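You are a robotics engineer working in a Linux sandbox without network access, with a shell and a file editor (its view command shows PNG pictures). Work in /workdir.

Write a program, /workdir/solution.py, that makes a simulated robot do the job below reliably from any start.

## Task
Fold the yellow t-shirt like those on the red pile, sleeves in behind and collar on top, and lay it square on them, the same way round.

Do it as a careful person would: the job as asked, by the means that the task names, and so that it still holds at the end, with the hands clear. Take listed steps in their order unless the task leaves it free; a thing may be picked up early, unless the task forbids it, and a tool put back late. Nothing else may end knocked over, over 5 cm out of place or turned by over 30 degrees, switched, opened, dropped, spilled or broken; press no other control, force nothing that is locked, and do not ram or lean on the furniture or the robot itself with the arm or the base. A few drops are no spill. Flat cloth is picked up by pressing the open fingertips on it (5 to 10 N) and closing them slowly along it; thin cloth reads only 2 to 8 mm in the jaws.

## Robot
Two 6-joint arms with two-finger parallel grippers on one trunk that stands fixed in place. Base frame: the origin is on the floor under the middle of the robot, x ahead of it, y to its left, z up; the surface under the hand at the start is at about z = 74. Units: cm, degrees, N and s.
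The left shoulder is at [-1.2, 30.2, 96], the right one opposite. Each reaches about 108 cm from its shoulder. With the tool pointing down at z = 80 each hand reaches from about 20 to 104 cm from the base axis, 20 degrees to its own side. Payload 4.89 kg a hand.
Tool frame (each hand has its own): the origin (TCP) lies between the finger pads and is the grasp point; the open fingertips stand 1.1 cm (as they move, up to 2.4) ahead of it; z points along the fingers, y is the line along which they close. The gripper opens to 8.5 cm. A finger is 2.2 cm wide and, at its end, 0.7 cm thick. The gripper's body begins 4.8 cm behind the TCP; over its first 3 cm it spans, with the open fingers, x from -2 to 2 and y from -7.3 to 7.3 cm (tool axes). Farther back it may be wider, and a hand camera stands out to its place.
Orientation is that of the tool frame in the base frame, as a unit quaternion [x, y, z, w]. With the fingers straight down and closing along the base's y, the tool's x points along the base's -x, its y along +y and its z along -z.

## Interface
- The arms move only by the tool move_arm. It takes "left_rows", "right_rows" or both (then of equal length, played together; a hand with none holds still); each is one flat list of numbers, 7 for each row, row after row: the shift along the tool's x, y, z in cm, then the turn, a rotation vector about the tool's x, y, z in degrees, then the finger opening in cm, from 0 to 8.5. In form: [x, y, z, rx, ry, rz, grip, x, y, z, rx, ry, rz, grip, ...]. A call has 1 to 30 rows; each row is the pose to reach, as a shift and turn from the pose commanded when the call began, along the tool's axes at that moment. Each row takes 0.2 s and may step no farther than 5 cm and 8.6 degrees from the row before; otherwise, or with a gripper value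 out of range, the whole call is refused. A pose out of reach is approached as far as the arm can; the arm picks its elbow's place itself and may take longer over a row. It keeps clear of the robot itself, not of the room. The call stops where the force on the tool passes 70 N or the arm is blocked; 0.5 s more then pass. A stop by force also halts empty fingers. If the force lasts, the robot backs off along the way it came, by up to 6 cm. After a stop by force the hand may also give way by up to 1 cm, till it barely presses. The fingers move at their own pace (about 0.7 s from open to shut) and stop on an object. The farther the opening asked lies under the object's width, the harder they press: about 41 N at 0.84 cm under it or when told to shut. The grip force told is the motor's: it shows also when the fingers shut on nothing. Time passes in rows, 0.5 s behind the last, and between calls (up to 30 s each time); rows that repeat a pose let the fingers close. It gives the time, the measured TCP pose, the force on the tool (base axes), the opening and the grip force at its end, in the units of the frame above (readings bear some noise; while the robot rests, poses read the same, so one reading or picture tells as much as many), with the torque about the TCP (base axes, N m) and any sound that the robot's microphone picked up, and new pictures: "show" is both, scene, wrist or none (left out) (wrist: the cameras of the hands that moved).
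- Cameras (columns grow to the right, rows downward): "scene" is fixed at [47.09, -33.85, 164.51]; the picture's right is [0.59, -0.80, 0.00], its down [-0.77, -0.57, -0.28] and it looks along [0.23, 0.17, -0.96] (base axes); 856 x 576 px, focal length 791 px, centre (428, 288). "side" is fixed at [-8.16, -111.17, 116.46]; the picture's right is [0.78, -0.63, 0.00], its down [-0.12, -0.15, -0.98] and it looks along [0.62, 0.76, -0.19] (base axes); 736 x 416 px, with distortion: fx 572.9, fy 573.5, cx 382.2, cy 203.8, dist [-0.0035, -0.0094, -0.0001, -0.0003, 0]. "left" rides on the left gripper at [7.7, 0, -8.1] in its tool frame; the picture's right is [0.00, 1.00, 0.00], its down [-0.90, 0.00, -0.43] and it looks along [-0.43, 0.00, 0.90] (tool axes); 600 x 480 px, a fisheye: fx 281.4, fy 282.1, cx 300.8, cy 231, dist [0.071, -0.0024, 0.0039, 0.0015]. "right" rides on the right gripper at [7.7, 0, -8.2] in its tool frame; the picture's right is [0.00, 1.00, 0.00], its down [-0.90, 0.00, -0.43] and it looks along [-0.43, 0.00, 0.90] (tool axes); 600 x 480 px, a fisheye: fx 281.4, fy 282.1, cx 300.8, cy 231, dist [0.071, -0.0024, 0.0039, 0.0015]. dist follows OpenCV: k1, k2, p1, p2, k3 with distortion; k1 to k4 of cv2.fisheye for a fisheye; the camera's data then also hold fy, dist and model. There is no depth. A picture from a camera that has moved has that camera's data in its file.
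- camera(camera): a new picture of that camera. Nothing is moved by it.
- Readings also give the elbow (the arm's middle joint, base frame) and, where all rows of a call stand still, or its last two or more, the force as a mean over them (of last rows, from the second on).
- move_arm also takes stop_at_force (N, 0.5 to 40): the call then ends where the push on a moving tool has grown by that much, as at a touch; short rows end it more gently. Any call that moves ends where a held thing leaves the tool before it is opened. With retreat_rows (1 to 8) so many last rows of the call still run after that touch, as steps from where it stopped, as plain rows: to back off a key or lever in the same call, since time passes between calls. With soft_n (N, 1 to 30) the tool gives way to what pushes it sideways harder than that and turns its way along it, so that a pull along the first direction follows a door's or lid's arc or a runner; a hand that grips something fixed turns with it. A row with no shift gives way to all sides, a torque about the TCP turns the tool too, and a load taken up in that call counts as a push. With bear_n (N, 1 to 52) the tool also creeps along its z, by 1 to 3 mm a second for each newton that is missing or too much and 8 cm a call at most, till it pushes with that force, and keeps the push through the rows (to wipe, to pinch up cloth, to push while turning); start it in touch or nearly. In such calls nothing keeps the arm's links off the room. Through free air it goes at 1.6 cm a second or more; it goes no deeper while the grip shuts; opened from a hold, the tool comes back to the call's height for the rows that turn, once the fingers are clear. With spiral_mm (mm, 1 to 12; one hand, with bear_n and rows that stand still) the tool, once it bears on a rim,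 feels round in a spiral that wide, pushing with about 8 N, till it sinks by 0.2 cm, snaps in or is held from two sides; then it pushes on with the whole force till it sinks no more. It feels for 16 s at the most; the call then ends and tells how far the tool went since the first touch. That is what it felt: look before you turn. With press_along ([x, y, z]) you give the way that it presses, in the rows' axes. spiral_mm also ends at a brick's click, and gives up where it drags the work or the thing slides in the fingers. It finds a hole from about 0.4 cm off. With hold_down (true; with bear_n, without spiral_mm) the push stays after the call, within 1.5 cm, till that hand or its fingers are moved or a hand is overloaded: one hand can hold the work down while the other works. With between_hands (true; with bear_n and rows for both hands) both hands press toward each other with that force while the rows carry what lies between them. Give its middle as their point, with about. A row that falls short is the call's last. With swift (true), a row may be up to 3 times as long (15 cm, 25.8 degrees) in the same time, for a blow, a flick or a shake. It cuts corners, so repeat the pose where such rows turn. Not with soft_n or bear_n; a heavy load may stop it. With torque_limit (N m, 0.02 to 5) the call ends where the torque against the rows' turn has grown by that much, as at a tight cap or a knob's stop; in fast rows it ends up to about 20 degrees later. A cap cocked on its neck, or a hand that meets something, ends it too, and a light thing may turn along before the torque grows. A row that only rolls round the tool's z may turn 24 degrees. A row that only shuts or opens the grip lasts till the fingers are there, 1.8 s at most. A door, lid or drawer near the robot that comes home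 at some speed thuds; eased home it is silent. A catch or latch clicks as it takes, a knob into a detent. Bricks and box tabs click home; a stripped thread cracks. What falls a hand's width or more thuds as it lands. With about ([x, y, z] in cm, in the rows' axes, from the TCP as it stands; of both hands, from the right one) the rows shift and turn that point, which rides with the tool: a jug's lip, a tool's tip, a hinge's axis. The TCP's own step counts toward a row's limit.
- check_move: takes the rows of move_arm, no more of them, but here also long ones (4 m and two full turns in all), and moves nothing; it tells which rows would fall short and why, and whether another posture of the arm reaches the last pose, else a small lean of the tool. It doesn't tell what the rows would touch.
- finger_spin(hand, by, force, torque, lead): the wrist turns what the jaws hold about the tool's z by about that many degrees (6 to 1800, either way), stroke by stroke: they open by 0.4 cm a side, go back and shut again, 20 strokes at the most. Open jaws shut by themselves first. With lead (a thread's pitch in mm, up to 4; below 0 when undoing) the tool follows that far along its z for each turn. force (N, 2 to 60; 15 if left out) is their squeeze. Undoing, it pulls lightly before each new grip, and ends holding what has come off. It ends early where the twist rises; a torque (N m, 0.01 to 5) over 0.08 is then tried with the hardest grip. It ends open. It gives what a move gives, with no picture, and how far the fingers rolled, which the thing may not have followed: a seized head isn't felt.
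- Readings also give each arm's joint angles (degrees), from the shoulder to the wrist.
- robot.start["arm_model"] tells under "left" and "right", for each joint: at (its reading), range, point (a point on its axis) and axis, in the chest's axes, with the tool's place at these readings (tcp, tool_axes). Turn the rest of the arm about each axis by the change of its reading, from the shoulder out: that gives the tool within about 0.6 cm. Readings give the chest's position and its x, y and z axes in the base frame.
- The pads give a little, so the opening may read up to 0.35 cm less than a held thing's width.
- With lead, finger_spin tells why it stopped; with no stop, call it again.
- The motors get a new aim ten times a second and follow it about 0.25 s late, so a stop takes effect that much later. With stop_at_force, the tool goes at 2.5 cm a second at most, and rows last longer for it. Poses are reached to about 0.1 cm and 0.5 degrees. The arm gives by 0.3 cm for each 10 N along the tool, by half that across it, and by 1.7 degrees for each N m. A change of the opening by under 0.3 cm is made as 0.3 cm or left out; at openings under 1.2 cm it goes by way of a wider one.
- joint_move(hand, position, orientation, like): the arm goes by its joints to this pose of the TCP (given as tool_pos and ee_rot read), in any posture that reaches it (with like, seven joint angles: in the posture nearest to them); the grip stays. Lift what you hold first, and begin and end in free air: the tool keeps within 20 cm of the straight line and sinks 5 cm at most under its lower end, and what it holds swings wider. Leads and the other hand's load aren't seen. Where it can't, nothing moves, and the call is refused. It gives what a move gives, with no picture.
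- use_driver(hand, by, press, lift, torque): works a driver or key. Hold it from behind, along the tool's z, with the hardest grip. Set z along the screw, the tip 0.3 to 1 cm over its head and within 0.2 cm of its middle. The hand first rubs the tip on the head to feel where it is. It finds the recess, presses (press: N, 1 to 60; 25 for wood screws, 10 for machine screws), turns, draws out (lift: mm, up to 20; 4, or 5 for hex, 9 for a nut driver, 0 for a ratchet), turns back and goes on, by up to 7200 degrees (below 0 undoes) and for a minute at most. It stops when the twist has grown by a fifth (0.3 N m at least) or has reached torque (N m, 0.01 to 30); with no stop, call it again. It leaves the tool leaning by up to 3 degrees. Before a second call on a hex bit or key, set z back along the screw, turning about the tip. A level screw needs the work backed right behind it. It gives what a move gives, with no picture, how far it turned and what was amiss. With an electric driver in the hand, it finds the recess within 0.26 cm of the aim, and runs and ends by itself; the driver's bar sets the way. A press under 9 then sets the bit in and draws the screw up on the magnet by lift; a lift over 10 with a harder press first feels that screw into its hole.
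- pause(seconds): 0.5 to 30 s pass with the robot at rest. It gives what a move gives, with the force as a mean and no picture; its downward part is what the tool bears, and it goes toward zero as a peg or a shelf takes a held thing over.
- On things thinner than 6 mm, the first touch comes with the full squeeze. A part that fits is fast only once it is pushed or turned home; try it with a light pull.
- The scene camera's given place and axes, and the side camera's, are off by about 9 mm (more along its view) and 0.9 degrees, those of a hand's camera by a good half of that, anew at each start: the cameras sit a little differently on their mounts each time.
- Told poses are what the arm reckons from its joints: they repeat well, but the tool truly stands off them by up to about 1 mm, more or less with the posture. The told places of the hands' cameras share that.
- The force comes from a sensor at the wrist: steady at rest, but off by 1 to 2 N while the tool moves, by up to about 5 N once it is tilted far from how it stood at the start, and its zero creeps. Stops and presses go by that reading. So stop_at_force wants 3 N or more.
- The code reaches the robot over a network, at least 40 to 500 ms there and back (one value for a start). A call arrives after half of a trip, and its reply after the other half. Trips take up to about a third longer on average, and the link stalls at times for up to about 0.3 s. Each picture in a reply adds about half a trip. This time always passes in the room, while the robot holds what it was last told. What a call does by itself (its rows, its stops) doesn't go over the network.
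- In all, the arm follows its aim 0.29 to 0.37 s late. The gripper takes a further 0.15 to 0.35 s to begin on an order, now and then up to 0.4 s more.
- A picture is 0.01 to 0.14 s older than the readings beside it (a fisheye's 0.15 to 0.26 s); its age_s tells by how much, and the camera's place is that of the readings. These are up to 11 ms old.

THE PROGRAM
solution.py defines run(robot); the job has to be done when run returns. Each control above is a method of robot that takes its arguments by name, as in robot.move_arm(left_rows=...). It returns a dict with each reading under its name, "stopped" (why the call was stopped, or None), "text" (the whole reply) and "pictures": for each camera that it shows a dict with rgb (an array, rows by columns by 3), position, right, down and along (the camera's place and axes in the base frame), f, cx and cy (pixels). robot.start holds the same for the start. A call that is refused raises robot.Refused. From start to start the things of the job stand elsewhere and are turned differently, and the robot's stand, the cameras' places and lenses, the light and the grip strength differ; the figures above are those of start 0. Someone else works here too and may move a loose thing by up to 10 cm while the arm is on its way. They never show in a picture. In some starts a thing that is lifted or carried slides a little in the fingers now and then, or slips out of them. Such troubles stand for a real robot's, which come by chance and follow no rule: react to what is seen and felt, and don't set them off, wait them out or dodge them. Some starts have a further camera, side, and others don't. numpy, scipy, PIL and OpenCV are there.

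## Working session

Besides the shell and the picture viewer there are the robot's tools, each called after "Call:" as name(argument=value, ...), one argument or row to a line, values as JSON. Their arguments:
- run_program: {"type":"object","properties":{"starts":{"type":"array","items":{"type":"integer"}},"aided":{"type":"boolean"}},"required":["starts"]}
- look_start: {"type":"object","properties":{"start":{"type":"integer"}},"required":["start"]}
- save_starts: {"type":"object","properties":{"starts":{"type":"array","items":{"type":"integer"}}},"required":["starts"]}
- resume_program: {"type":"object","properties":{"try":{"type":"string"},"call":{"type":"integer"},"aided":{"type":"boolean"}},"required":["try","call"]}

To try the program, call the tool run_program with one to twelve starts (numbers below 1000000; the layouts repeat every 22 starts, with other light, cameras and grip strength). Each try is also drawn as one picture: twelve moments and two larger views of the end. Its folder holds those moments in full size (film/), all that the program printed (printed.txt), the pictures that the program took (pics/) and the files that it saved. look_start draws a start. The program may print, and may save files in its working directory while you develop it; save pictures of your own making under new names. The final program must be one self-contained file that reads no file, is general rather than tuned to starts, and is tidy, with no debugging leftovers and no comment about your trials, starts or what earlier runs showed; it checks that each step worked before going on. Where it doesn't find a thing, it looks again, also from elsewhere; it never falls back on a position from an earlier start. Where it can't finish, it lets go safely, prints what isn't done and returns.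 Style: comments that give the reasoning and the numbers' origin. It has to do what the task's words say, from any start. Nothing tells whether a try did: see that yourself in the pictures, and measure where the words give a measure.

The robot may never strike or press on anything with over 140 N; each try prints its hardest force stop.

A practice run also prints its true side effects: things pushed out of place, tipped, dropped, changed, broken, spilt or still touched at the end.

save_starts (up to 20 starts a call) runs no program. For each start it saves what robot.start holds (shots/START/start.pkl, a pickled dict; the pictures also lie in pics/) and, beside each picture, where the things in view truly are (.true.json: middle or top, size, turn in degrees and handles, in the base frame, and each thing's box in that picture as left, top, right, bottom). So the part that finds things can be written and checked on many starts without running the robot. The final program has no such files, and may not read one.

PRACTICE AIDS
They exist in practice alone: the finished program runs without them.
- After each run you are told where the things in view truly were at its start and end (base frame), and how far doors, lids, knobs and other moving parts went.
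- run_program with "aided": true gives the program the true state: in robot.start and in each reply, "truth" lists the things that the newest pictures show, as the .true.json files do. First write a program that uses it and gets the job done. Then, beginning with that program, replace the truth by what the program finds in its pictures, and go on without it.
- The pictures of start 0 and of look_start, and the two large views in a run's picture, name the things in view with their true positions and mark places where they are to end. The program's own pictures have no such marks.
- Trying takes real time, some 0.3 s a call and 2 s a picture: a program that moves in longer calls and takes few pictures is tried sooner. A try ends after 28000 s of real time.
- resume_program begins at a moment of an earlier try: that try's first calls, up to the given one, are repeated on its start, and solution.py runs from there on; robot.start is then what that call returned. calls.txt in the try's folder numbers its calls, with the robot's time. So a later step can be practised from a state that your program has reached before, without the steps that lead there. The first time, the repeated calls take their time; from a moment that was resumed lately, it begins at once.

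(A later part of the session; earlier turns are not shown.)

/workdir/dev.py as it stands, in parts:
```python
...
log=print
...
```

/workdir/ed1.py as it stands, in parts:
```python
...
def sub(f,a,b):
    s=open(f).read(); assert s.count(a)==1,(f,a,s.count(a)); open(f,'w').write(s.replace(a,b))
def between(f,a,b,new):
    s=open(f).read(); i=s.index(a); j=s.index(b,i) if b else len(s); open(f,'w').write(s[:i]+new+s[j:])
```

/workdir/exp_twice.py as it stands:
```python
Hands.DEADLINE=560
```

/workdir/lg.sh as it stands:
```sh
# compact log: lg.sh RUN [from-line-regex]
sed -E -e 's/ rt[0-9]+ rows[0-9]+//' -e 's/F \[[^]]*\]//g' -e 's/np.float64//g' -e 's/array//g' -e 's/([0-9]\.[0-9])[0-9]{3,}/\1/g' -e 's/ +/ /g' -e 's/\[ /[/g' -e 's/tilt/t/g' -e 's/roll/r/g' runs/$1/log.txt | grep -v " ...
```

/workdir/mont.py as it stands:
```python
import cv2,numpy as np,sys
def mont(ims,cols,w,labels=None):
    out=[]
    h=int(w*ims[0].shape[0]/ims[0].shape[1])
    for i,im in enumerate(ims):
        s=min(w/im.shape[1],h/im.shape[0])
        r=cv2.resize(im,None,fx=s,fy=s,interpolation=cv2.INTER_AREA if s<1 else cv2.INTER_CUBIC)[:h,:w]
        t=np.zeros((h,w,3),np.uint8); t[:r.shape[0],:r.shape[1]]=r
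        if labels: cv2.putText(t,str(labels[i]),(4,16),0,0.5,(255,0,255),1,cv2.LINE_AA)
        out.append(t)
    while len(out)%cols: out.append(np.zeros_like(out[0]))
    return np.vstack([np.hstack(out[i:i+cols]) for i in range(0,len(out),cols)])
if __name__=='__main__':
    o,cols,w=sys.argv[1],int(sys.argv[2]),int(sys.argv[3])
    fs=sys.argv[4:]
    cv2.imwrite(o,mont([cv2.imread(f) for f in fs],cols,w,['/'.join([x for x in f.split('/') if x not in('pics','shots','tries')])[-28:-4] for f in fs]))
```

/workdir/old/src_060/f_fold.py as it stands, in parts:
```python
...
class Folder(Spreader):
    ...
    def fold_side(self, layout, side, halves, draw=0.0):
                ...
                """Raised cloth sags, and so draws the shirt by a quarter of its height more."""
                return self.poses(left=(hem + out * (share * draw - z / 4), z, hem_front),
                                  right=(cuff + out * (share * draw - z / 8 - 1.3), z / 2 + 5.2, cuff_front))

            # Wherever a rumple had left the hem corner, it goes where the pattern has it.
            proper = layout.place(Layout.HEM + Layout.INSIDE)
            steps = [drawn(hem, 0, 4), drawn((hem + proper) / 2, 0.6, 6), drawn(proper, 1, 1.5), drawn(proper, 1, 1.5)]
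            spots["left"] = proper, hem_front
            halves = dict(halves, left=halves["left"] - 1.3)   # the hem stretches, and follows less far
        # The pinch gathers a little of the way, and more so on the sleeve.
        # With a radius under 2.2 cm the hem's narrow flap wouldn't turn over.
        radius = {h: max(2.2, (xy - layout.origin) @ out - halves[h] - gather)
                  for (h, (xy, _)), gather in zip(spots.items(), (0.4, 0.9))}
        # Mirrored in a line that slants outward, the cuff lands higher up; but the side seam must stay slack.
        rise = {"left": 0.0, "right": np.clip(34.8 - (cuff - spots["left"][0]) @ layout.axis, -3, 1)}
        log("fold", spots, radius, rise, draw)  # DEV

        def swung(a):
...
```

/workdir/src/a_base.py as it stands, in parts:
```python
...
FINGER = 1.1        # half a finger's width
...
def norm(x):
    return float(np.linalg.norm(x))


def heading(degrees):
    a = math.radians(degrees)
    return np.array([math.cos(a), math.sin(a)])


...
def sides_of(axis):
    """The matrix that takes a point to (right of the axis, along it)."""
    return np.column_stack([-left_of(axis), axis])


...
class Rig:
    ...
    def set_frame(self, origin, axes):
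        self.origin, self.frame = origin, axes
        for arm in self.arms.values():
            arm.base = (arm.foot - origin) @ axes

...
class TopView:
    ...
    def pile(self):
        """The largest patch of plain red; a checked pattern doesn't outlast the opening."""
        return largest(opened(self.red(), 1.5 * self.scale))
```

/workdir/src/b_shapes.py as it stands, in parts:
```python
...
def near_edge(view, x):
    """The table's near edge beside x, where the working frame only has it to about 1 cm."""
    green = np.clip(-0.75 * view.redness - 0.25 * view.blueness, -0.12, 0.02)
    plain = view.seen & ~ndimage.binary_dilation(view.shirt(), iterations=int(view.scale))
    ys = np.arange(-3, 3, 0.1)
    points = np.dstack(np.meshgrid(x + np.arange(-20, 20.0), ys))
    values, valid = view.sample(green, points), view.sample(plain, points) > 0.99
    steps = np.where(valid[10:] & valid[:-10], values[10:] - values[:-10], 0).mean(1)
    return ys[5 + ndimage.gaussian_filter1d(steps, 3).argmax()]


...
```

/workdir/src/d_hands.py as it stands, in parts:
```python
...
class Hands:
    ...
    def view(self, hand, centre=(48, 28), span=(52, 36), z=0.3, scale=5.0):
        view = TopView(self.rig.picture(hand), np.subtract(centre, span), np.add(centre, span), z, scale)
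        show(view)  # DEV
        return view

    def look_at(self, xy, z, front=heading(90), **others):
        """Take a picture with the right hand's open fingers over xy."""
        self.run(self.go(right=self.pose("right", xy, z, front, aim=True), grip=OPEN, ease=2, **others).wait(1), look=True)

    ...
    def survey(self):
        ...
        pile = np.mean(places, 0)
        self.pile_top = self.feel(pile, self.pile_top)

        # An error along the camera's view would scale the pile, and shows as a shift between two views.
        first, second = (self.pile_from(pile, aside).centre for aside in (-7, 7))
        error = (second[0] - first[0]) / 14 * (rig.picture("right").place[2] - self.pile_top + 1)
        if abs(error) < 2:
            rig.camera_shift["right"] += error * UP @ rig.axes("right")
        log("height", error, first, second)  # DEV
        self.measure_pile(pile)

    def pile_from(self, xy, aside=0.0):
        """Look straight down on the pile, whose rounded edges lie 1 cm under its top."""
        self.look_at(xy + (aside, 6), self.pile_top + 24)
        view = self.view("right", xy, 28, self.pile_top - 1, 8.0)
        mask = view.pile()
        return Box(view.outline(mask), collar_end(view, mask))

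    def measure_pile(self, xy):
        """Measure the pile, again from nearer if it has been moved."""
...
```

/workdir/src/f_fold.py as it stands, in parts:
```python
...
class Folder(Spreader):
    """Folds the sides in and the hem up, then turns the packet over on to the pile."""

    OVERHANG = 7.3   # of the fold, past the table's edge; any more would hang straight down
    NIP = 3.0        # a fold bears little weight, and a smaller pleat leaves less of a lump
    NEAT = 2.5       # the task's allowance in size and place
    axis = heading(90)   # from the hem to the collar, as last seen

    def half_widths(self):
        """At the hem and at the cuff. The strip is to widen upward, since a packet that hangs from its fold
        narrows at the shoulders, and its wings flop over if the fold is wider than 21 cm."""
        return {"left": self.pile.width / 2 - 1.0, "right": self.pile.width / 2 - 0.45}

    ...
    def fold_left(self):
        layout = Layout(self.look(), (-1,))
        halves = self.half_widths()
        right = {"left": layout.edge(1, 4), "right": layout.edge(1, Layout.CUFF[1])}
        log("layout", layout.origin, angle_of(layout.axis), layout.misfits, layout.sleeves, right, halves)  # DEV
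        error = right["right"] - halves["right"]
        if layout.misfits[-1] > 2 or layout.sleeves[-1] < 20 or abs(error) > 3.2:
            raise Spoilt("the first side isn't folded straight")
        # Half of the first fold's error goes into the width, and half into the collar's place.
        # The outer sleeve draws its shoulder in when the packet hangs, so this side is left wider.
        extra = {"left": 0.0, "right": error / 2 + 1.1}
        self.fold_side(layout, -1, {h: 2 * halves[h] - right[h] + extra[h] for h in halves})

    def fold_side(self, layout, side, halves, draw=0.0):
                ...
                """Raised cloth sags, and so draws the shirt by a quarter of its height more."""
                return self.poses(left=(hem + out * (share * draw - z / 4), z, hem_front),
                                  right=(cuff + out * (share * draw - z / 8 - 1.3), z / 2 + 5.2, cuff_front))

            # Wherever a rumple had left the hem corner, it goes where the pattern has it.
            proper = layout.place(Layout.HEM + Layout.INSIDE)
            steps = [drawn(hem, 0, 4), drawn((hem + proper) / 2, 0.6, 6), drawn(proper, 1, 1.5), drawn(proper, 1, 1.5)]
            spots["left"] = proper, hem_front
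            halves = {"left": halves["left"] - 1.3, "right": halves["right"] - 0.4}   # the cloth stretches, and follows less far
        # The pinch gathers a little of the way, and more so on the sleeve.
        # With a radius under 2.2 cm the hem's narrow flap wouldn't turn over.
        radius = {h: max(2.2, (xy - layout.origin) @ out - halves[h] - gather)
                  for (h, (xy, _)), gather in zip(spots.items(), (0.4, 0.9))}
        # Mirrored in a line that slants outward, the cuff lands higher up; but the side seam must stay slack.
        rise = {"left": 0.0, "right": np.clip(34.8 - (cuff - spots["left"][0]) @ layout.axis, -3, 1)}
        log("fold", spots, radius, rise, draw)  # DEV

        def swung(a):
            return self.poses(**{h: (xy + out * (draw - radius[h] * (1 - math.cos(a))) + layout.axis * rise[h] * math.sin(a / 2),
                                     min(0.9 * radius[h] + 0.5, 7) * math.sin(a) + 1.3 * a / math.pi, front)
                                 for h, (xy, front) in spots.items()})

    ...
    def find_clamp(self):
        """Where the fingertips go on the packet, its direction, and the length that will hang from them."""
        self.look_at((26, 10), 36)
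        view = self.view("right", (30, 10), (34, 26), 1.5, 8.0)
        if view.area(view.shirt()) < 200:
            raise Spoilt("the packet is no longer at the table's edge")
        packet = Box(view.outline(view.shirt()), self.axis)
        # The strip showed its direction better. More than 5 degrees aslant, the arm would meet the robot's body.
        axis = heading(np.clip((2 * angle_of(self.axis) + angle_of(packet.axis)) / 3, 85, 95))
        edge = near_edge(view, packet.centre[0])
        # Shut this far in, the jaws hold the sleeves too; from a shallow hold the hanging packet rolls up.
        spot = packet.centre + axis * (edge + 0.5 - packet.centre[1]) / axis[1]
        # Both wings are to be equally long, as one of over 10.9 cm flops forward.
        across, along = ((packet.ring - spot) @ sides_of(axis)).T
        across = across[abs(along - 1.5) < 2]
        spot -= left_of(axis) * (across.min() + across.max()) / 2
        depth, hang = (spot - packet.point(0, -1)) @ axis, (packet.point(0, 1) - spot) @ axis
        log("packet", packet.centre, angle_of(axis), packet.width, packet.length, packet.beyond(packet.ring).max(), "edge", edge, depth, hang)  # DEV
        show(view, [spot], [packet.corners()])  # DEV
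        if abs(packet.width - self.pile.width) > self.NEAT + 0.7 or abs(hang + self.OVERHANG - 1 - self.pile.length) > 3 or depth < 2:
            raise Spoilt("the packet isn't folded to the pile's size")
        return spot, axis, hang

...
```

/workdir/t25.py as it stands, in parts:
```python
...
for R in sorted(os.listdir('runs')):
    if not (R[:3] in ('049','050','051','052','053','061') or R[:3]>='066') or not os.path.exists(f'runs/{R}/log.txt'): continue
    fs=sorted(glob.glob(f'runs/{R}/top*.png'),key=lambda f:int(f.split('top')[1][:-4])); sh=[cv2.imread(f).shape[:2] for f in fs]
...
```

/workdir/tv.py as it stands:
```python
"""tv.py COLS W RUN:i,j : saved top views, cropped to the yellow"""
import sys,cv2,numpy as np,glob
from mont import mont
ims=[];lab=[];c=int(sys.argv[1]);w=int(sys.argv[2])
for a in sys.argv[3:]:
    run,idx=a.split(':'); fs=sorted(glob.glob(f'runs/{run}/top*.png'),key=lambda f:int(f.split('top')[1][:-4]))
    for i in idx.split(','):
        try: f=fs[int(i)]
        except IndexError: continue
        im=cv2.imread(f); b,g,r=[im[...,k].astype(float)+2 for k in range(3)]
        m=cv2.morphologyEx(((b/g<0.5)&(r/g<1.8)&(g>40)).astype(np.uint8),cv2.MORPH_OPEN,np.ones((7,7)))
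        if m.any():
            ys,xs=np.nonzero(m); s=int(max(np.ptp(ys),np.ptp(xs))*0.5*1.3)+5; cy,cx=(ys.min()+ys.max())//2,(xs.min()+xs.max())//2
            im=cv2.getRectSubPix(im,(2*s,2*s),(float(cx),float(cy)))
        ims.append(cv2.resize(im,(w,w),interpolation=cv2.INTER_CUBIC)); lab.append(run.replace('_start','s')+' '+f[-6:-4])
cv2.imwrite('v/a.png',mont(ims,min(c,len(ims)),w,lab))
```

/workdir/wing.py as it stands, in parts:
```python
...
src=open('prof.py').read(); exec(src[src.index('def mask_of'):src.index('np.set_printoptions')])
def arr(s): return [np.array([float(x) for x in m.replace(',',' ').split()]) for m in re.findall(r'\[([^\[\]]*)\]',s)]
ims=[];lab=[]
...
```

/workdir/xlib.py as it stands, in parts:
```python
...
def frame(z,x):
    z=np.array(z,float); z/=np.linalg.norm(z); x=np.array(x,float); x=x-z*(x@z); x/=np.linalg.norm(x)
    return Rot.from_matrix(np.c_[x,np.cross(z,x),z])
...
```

```bash
cd /workdir && cat > t27.py <<'E'
from dev import *
import sys,re
def arr(s): return [np.array([float(x) for x in m.replace(',',' ').split()]) for m in re.findall(r'\[([^\[\]]*)\]',s)]
np.set_printoptions(precision=1,sign=' ',linewidth=220)
for R in sorted(os.listdir('runs')):
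    if not (R[:3] in ('053','061') or R[:3]>='066'): continue
    L=open(f'runs/{R}/log.txt').read().split('\n'); F=None
    for n,l in enumerate(L):
        if l.startswith('layout'):
            lay=(arr(l)[0],heading(float(l.split(']')[1].split()[0])))
            if "'left'" in l and F:
                v=[float(x) for x in re.findall(r"float64\((-?[\d.]+)",l)][-4:]
                to=lambda p,l:(p[:2]-l[0])@sides_of(l[1])
                pl=lambda p,l:l[0]+sides_of(l[1])@p
                c0,h0=to(F['cuff0'],F['lay']),to(F['hem0'],F['lay']); c1,h1=to(F['cuff1'],lay),to(F['hem1'],lay)
                mv=[to(pl(np.array([0,y]),lay),F['lay'])[0] for y in (2,35.7)]
                print(R[:3]+R[9:].rjust(4),'draw %.1f moved hem %.1f cuff %.1f'%(F['draw'],mv[0]-F['draw'],mv[1]-F['draw']),'cuff',c0,c1,'mid %.1f edge %.1f diff %.1f err %.1f'%((c0[0]+c1[0])/2,v[1],v[1]-(c0[0]+c1[0])/2,v[1]-v[3]),'| hem mid %.1f edge %.1f'%((h0[0]+h1[0])/2,v[0]), 'seam %.1f'%norm(F['cuff0']-F['hem0']),F['mis'])
                F=None
            mis=re.findall(r"float64\((-?[\d.]+)",l)[:2]
        if l.startswith('fold') and float(l.split()[-1])>0:
            t=next(x for x in L[n:] if re.match(r't\d',x)); a=arr(t); b=arr(l)
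            F=dict(lay=lay,hem0=b[0],cuff0=b[2],hem1=a[0][:2],cuff1=a[2][:2],draw=float(l.split()[-1]),mis=[m[:3] for m in mis])
E
python3 t27.py; python3 tv.py 4 470 066_start189:11,12 066_start197:11,12 066_start184:11,12 066_start176:11,12
```

```text
053 138 draw 8.0 moved hem -0.8 cuff -0.7 cuff [ 25.7  35.8] [-2.6 37.2] mid 11.5 edge 10.6 diff -0.9 err 0.4 | hem mid 8.7 edge 8.5 seam 35.8 ['1.3', '0.3']
053 143 draw 8.0 moved hem -1.1 cuff 0.4 cuff [ 25.5  34.9] [-3.3 35.4] mid 11.1 edge 9.8 diff -1.3 err -0.5 | hem mid 8.9 edge 9.5 seam 34.9 ['1.1', '0.8']
053 146 draw 3.1 moved hem -0.5 cuff -1.2 cuff [ 20.7  35.7] [  2.7  36.4] mid 11.7 edge 8.3 diff -3.4 err -1.9 | hem mid 8.5 edge 8.3 seam 34.6 ['0.6', '0.7']
053 151 draw 8.0 moved hem -1.2 cuff 0.7 cuff [ 25.8  34.7] [-3.9 35.4] mid 10.9 edge 10.2 diff -0.7 err -0.0 | hem mid 8.9 edge 9.7 seam 34.9 ['0.5', '0.8']
061 160 draw 8.0 moved hem -0.6 cuff -1.5 cuff [ 25.3  35.9] [-2.5 37.4] mid 11.4 edge 10.8 diff -0.6 err 1.2 | hem mid 8.7 edge 8.6 seam 35.8 ['1.6', '0.4']
061 165 draw 8.0 moved hem -1.1 cuff -0.9 cuff [ 25.4  35.3] [-3.2 36.9] mid 11.1 edge 11.0 diff -0.1 err 1.3 | hem mid 8.8 edge 9.0 seam 35.2 ['0.9', '0.7']
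061 168 draw 3.9 moved hem -2.3 cuff 0.9 cuff [ 26.1  37.4] [-5.6 36.4] mid 10.2 edge 8.3 diff -1.9 err -1.4 | hem mid 9.5 edge 10.7 seam 37.4 ['0.8', '1.5']
061 174 draw 8.0 moved hem 2.0 cuff 0.2 cuff [ 26.2  35.6] [-4.9 37.2] mid 10.6 edge 9.7 diff -1.0 err -0.1 | hem mid 7.4 edge 7.9 seam 35.7 ['0.8', '2.4']
066 176 draw 8.0 moved hem -1.1 cuff -0.3 cuff [ 23.3  36.9] [-2.5 36.4] mid 10.4 edge 8.6 diff -1.8 err -1.1 | hem mid 8.8 edge 10.3 seam 36.2 ['1.6', '0.9']
066 176 draw 8.0 moved hem 1.0 cuff -0.0 cuff [ 25.7  35.4] [-5.  37.1] mid 10.4 edge 9.5 diff -0.9 err -0.2 | hem mid 7.8 edge 6.8 seam 35.5 ['2.2', '0.8']
066 176 draw 8.0 moved hem -1.3 cuff 0.1 cuff [ 25.6  34.9] [-5.  35.3] mid 10.3 edge 9.0 diff -1.3 err -0.7 | hem mid 9.0 edge 9.9 seam 34.9 ['1.7', '0.7']
066 176 draw 8.0 moved hem -1.2 cuff -0.7 cuff [ 25.2  34.8] [-4.  35.6] mid 10.6 edge 9.8 diff -0.8 err 0.1 | hem mid 9.0 edge 9.8 seam 34.7 ['1.0', '1.0']
066 177 draw 8.0 moved hem -0.1 cuff 0.2 cuff [ 26.2  36.3] [-6.  36.7] mid 10.1 edge 8.8 diff -1.3 err -0.8 | hem mid 8.2 edge 9.1 seam 36.5 ['0.8', '1.1']
066 181 draw 8.0 moved hem -1.1 cuff -0.8 cuff [ 25.6  35.8] [-4.3 36.8] mid 10.6 edge 9.8 diff -0.8 err 0.1 | hem mid 8.8 edge 9.3 seam 35.8 ['1.3', '0.3']
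066 181 draw 8.0 moved hem -0.0 cuff -0.5 cuff [ 25.3  35.4] [-4.3 36.4] mid 10.5 edge 9.1 diff -1.4 err -0.6 | hem mid 8.3 edge 7.6 seam 35.3 ['1.2', '0.3']
066 183 draw 8.0 moved hem -1.8 cuff -0.5 cuff [ 25.2  33.4] [-4.3 34.6] mid 10.4 edge 9.5 diff -1.0 err -0.2 | hem mid 9.2 edge 8.7 seam 33.4 ['1.3', '0.5']
066 184 draw 8.0 moved hem -1.2 cuff -1.0 cuff [ 25.5  34.2] [-4.  35.4] mid 10.8 edge 10.3 diff -0.5 err 0.6 | hem mid 8.8 edge 8.8 seam 34.2 ['0.9', '0.4']
066 184 draw 8.0 moved hem -1.4 cuff -0.7 cuff [ 25.7  34.7] [-4.5 36. ] mid 10.6 edge 10.3 diff -0.3 err 0.6 | hem mid 9.0 edge 8.5 seam 34.7 ['0.6', '0.7']
066 186 draw 4.2 moved hem -1.0 cuff 0.0 cuff [ 25.7  35.2] [-5.2 36. ] mid 10.3 edge 8.7 diff -1.5 err -1.0 | hem mid 8.8 edge 9.6 seam 35.2 ['0.8', '1.5']
066 189 draw 8.0 moved hem 1.6 cuff -1.1 cuff [ 25.7  35.2] [-4.1 37.4] mid 10.8 edge 7.2 diff -3.6 err -2.5 | hem mid 7.5 edge 5.9 seam 35.2 ['0.5', '0.8']
066 197 draw 6.6 moved hem -2.0 cuff -1.4 cuff [ 24.7  35.2] [-2.9 36.2] mid 10.9 edge 7.4 diff -3.4 err -2.3 | hem mid 9.3 edge 9.5 seam 35.0 ['1.2', '0.6']
066 197 draw 7.1 moved hem -1.6 cuff -2.1 cuff [ 24.6  35.7] [-2.1 36.3] mid 11.2 edge 8.5 diff -2.8 err -1.2 | hem mid 9.1 edge 9.7 seam 35.4 ['0.8', '0.8']
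```

View /workdir/v/a.png

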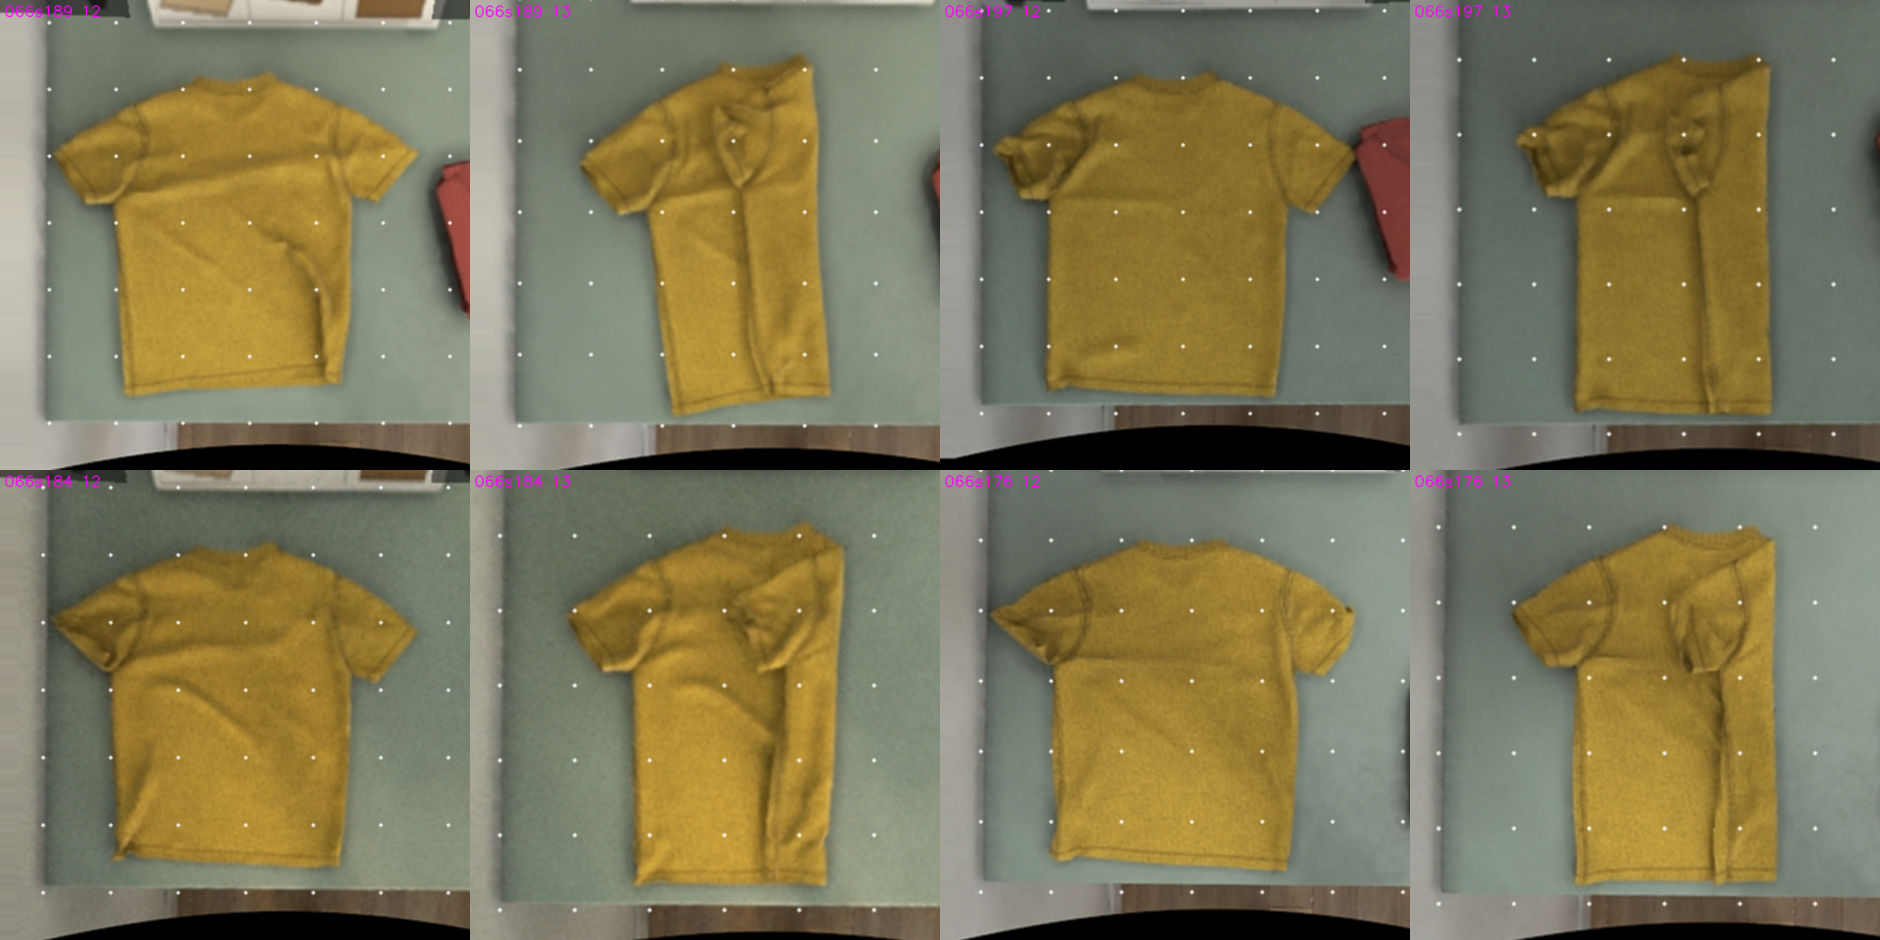

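```bash
cd /workdir && for r in runs/066* runs/061*; do echo $r $(sh lg.sh ${r#runs/} | grep -E "^fold" | sed -E "s/.*'right': \(\(\[([^]]*)\]\), \(\[([^]]*)\].*/(\2)/"); done; python3 prof4.py 066_start177 066_start181 066_start183 066_start184 066_start186 066_start189 066_start197 | grep -v " R "
```

```text
runs/066_start176 (0., 1.) (0., 1.) (0.1, 1. ) (0.1, 1. ) (0.1, 1. ) (0.1, 1. )
runs/066_start177 (0.1, 1. ) (0.1, 1. )
runs/066_start181 (0., 1.) (0., 1.) (-0., 1.) (-0., 1.)
runs/066_start183 (0., 1.) (0.1, 1. )
runs/066_start184 (0., 1.) (0., 1.) (0., 1.) (0., 1.)
runs/066_start186 (-0., 1.) (-0.2, 1. )
runs/066_start189 (-1., -0.) (-0.1, 1. )
runs/066_start197 (-1., 0.) (0., 1.) (-1., -0.) (-0., 1.)
runs/061_start160 (0., 1.) (-0., 1.)
runs/061_start165 (0., 1.) (0., 1.)
runs/061_start168 (-0.1, 1. ) (-0.5, 0.8)
runs/061_start174 (-0., 1.) (-0.1, 1. )
066 177 L cuff [ 24.7  35.2] > [-0.5 36.2] hem [ 14.1   1.9] > [ 4.9  1.8] mid 12.1 9.5 edge [ 13.   12.6  12.3  11.7  11.3   9.5   8.5]
                                                             sum [ 20.5  20.3  19.9  19.5  19.7  18.1  17.4]
066 181 L cuff [ 24.5  34.9] > [-1.2 35.9] hem [ 15.    1.5] > [ 3.7  1.3] mid 11.6 9.4 edge [ 12.1  12.2  12.1  11.3  10.5   8.5   8.7]
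                                                             sum [ 21.2  21.2  20.8  20.2  19.6  17.6  17.4]
066 181 L cuff [ 25.   35.3] > [-0.8 36.2] hem [ 14.7   3. ] > [ 7.7  2.9] mid 12.1 11.2 edge [ 11.3  11.7  12.   12.1  12.2  10.9   9.5]
                                                             sum [ 20.   20.4  20.4  20.2  20.2  18.2  16.3]
066 183 L cuff [ 24.4  35. ] > [-0.8 35.9] hem [ 14.7   1.7] > [ 5.1  1.6] mid 11.8 9.9 edge [ 11.4  11.4  11.4  11.5  11.3  11.   10.5]
                                                             sum [ 20.7  20.9  20.7  20.9  20.7  19.9  18.6]
066 184 L cuff [ 24.3  34.8] > [-1.5 35.8] hem [ 14.9   1.4] > [ 4.8  1.2] mid 11.4 9.9 edge [ 11.2  11.4  11.1  10.4  10.3  10.1   9.8]
                                                             sum [ 20.8  21.   20.6  19.8  19.8  19.2  18.2]
066 184 L cuff [ 24.7  36. ] > [-1.9 37.1] hem [ 14.3   2.7] > [ 6.1  2.6] mid 11.4 10.2 edge [ 11.1  11.   10.9  10.7  10.5  10.4   9.7]
                                                             sum [ 20.8  20.6  20.4  19.8  19.4  18.6  17.8]
066 186 L cuff [ 24.   36.3] > [  0.6  37.1] hem [ 15.1   2.3] > [ 3.3  2.2] mid 12.3 9.2 edge [ 10.6  11.2  11.2  11.   11.1  10.1   9.3]
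                                                             sum [ 18.8  19.9  19.8  19.4  19.6  18.2  18.4]
066 189 L cuff [ 24.5  34.7] > [  1.4  35.5] hem [ 14.6   0.7] > [ 10.3   0.7] mid 13.0 12.4 edge [ 12.2  12.9  12.9  12.7  12.7  12.6  12.1]
                                                             sum [ 18.   19.1  19.1  18.5  18.3  18.   17.6]
066 197 L cuff [ 24.  35.] > [  1.7  36. ] hem [ 15.1   1.3] > [ 3.3  1.3] mid 12.8 9.2 edge [ 12.2  13.2  12.8  11.7  10.2   8.    7.3]
                                                             sum [ 19.2  20.1  19.9  19.1  17.9  16.1  15.8]
066 197 L cuff [ 22.7  37.6] > [  2.   36.4] hem [ 14.6   1.6] > [ 3.3  1.6] mid 12.4 8.9 edge [ 10.8  11.1  11.6  11.3  10.8   8.8   8.3]
                                                             sum [ 18.6  19.2  19.6  19.2  19.   17.4  17.2]
```

```bash
cd /workdir && cp -r src old/src_066 && cat > e.py <<'E'
from ed1 import sub, between
F='src/f_fold.py'; S='src/e_spread.py'; B='src/b_shapes.py'; H='src/d_hands.py'
sub(F,'''            halves = {"left": halves["left"] - 1.3, "right": halves["right"] - 0.4}   # the cloth stretches, and follows less far
''','''            halves = dict(halves, left=halves["left"] - 1.3)   # the hem stretches, and follows less far
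''')
between(F,'        # The pinch gathers a little of the way','        # Mirrored in a line','''        # The pinch gathers a little of the way, and more so on the sleeve. Jaws that close along
        # the fold make the cloth go round a finger's width too.
        taken = {"left": 0.4, "right": 0.9 + 2 * FINGER * abs(cuff_front @ out) ** 1.5}
        # With a radius under 2.2 cm the hem's narrow flap wouldn't turn over.
        radius = {h: max(2.2, (xy - layout.origin) @ out - halves[h] - taken[h]) for h, (xy, _) in spots.items()}
''')
sub(F,'''    OVERHANG = 7.3   # of the fold, past the table's edge; any more would hang straight down
''','''    OVERHANG = 6.2   # of the fold, past the table's edge; held any deeper, the packet narrows at the shoulders
''')
sub(F,'abs(hang + self.OVERHANG - 1 - self.pile.length) > 3 or depth < 2','abs(hang + self.OVERHANG - 1.2 - self.pile.length) > 2 or depth < 2')
sub(F,'if layout.misfits[-1] > 2 or','if layout.misfits[-1] > 2.8 or')
sub(H,'''        log("height", error, first, second)  # DEV
        self.measure_pile(pile)
''','''        log("height", error, first, second)  # DEV

        # The corrected camera shows the near edge, over which the shirt will be folded, to about 0.2 cm.
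        self.look_at((35, 26), 50)
        edge = near_edge(self.view("right"), 34)
        rig.set_frame(rig.origin + edge * rig.frame[:, 1], rig.frame)
        log("edge", edge)  # DEV
        self.measure_pile(pile - (0, edge))
''')
sub(B,'''    """The table's near edge beside x, where the working frame only has it to about 1 cm."""''','''    """The table's near edge beside x, looked for within 2.5 cm of where the working frame has it."""''')
E
python3 e.py && sh mk.sh exp_twice.py && python3 t15.py 2>&1 | grep -E "^(fold|half|packet|strip|Trace|[A-Za-z]*Error|  File)" | cut -c1-300; python3 tv.py 4 470 066_start176:26,27,28,29,30,31,32,33
```

```text
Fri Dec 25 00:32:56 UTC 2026
fold {'left': (array([41.91,  3.54]), array([0.02, 1.  ])), 'right': (array([51.78, 35.24]), array([0.02, 1.  ]))} {'left': np.float64(6.557212657606811), 'right': np.float64(13.42432918991689)} {'left': 0.0, 'right': np.float64(1.0)} 8.0
fold {'left': (array([19.18,  3.22]), array([0.02, 1.  ])), 'right': (array([10.83, 37.84]), array([0.02, 1.  ]))} {'left': np.float64(6.113913083632703), 'right': np.float64(12.588881091816592)} {'left': 0.0, 'right': np.float64(0.37724383805637984)} 0.0
strip [33.97 24.78] 88.04981725447531 18.835951006214252 47.187870420705494 0.8121702311410459 -1.857110213160328
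half {'left': (array([27.81,  2.67]), array([ 1.  , -0.03])), 'right': (array([41.62,  3.67]), array([-1.  ,  0.03]))} [33.72 17.68] {'left': np.float64(18.910603372558345), 'right': np.float64(17.447299068166952)}
packet [33.97  6.67] 86.67522392207623 18.834978436132413 21.33088681746333 0.8549322851741756 edge -0.09999999999999742 4.3693221388062256 16.937014266739986
```

View /workdir/v/a.png

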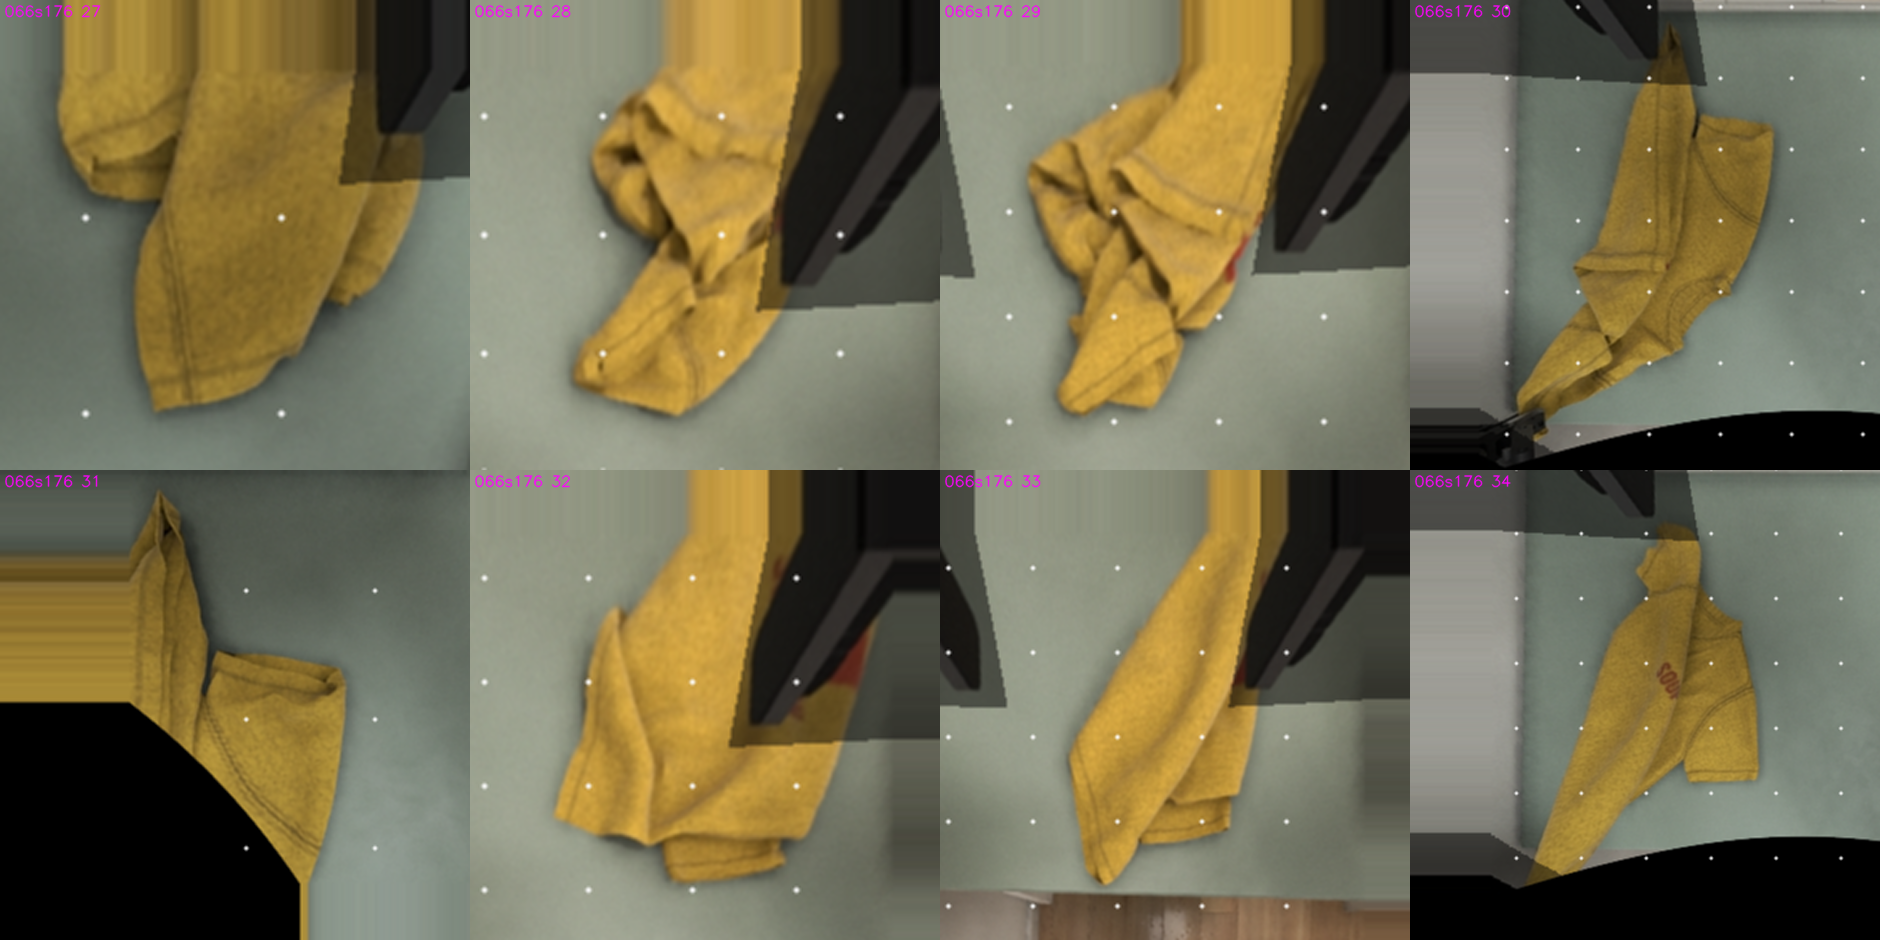

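```bash
cd /workdir && ls && cat mk.sh && wc -l src/*.py solution.py && cat exp_twice.py
```

```text
__pycache__
dev.py
devhooks.py
e.py
ed1.py
exp.py
exp1.py
exp2.py
exp2_base.py
exp_base.py
exp_full.py
exp_once.py
exp_survey.py
exp_twice.py
fake.py
fin.py
flap.py
fv.py
hv.py
idn.py
kin.py
lay.py
lg.sh
lib.py
mk.sh
mont.py
ob.py
old
ov.py
ov2.py
pics
prof.py
prof2.py
prof3.py
prof4.py
pv.py
rows.npy
runs
rv.py
shots
solution.py
src
start0
t1.py
t10.py
t11.py
t12.py
t13.py
t14.py
t15.py
t16.py
t17.py
t18.py
t19.py
t2.py
t20.py
t21.py
t22.py
t23.py
t24.py
t25.py
t26.py
t27.py
t3.py
t4.py
t5.py
t6.py
t7.py
t8.py
t9.py
tv.py
v
wing.py
xlib.py
z2.py
zv.py
cat src/*.py devhooks.py ${1:-exp.py} > solution.py; python3 -m py_compile solution.py; date
   414 src/a_base.py
   254 src/b_shapes.py
   269 src/d_hands.py
   243 src/e_spread.py
   232 src/f_fold.py
  1449 solution.py
  2861 total
Hands.DEADLINE=560
```

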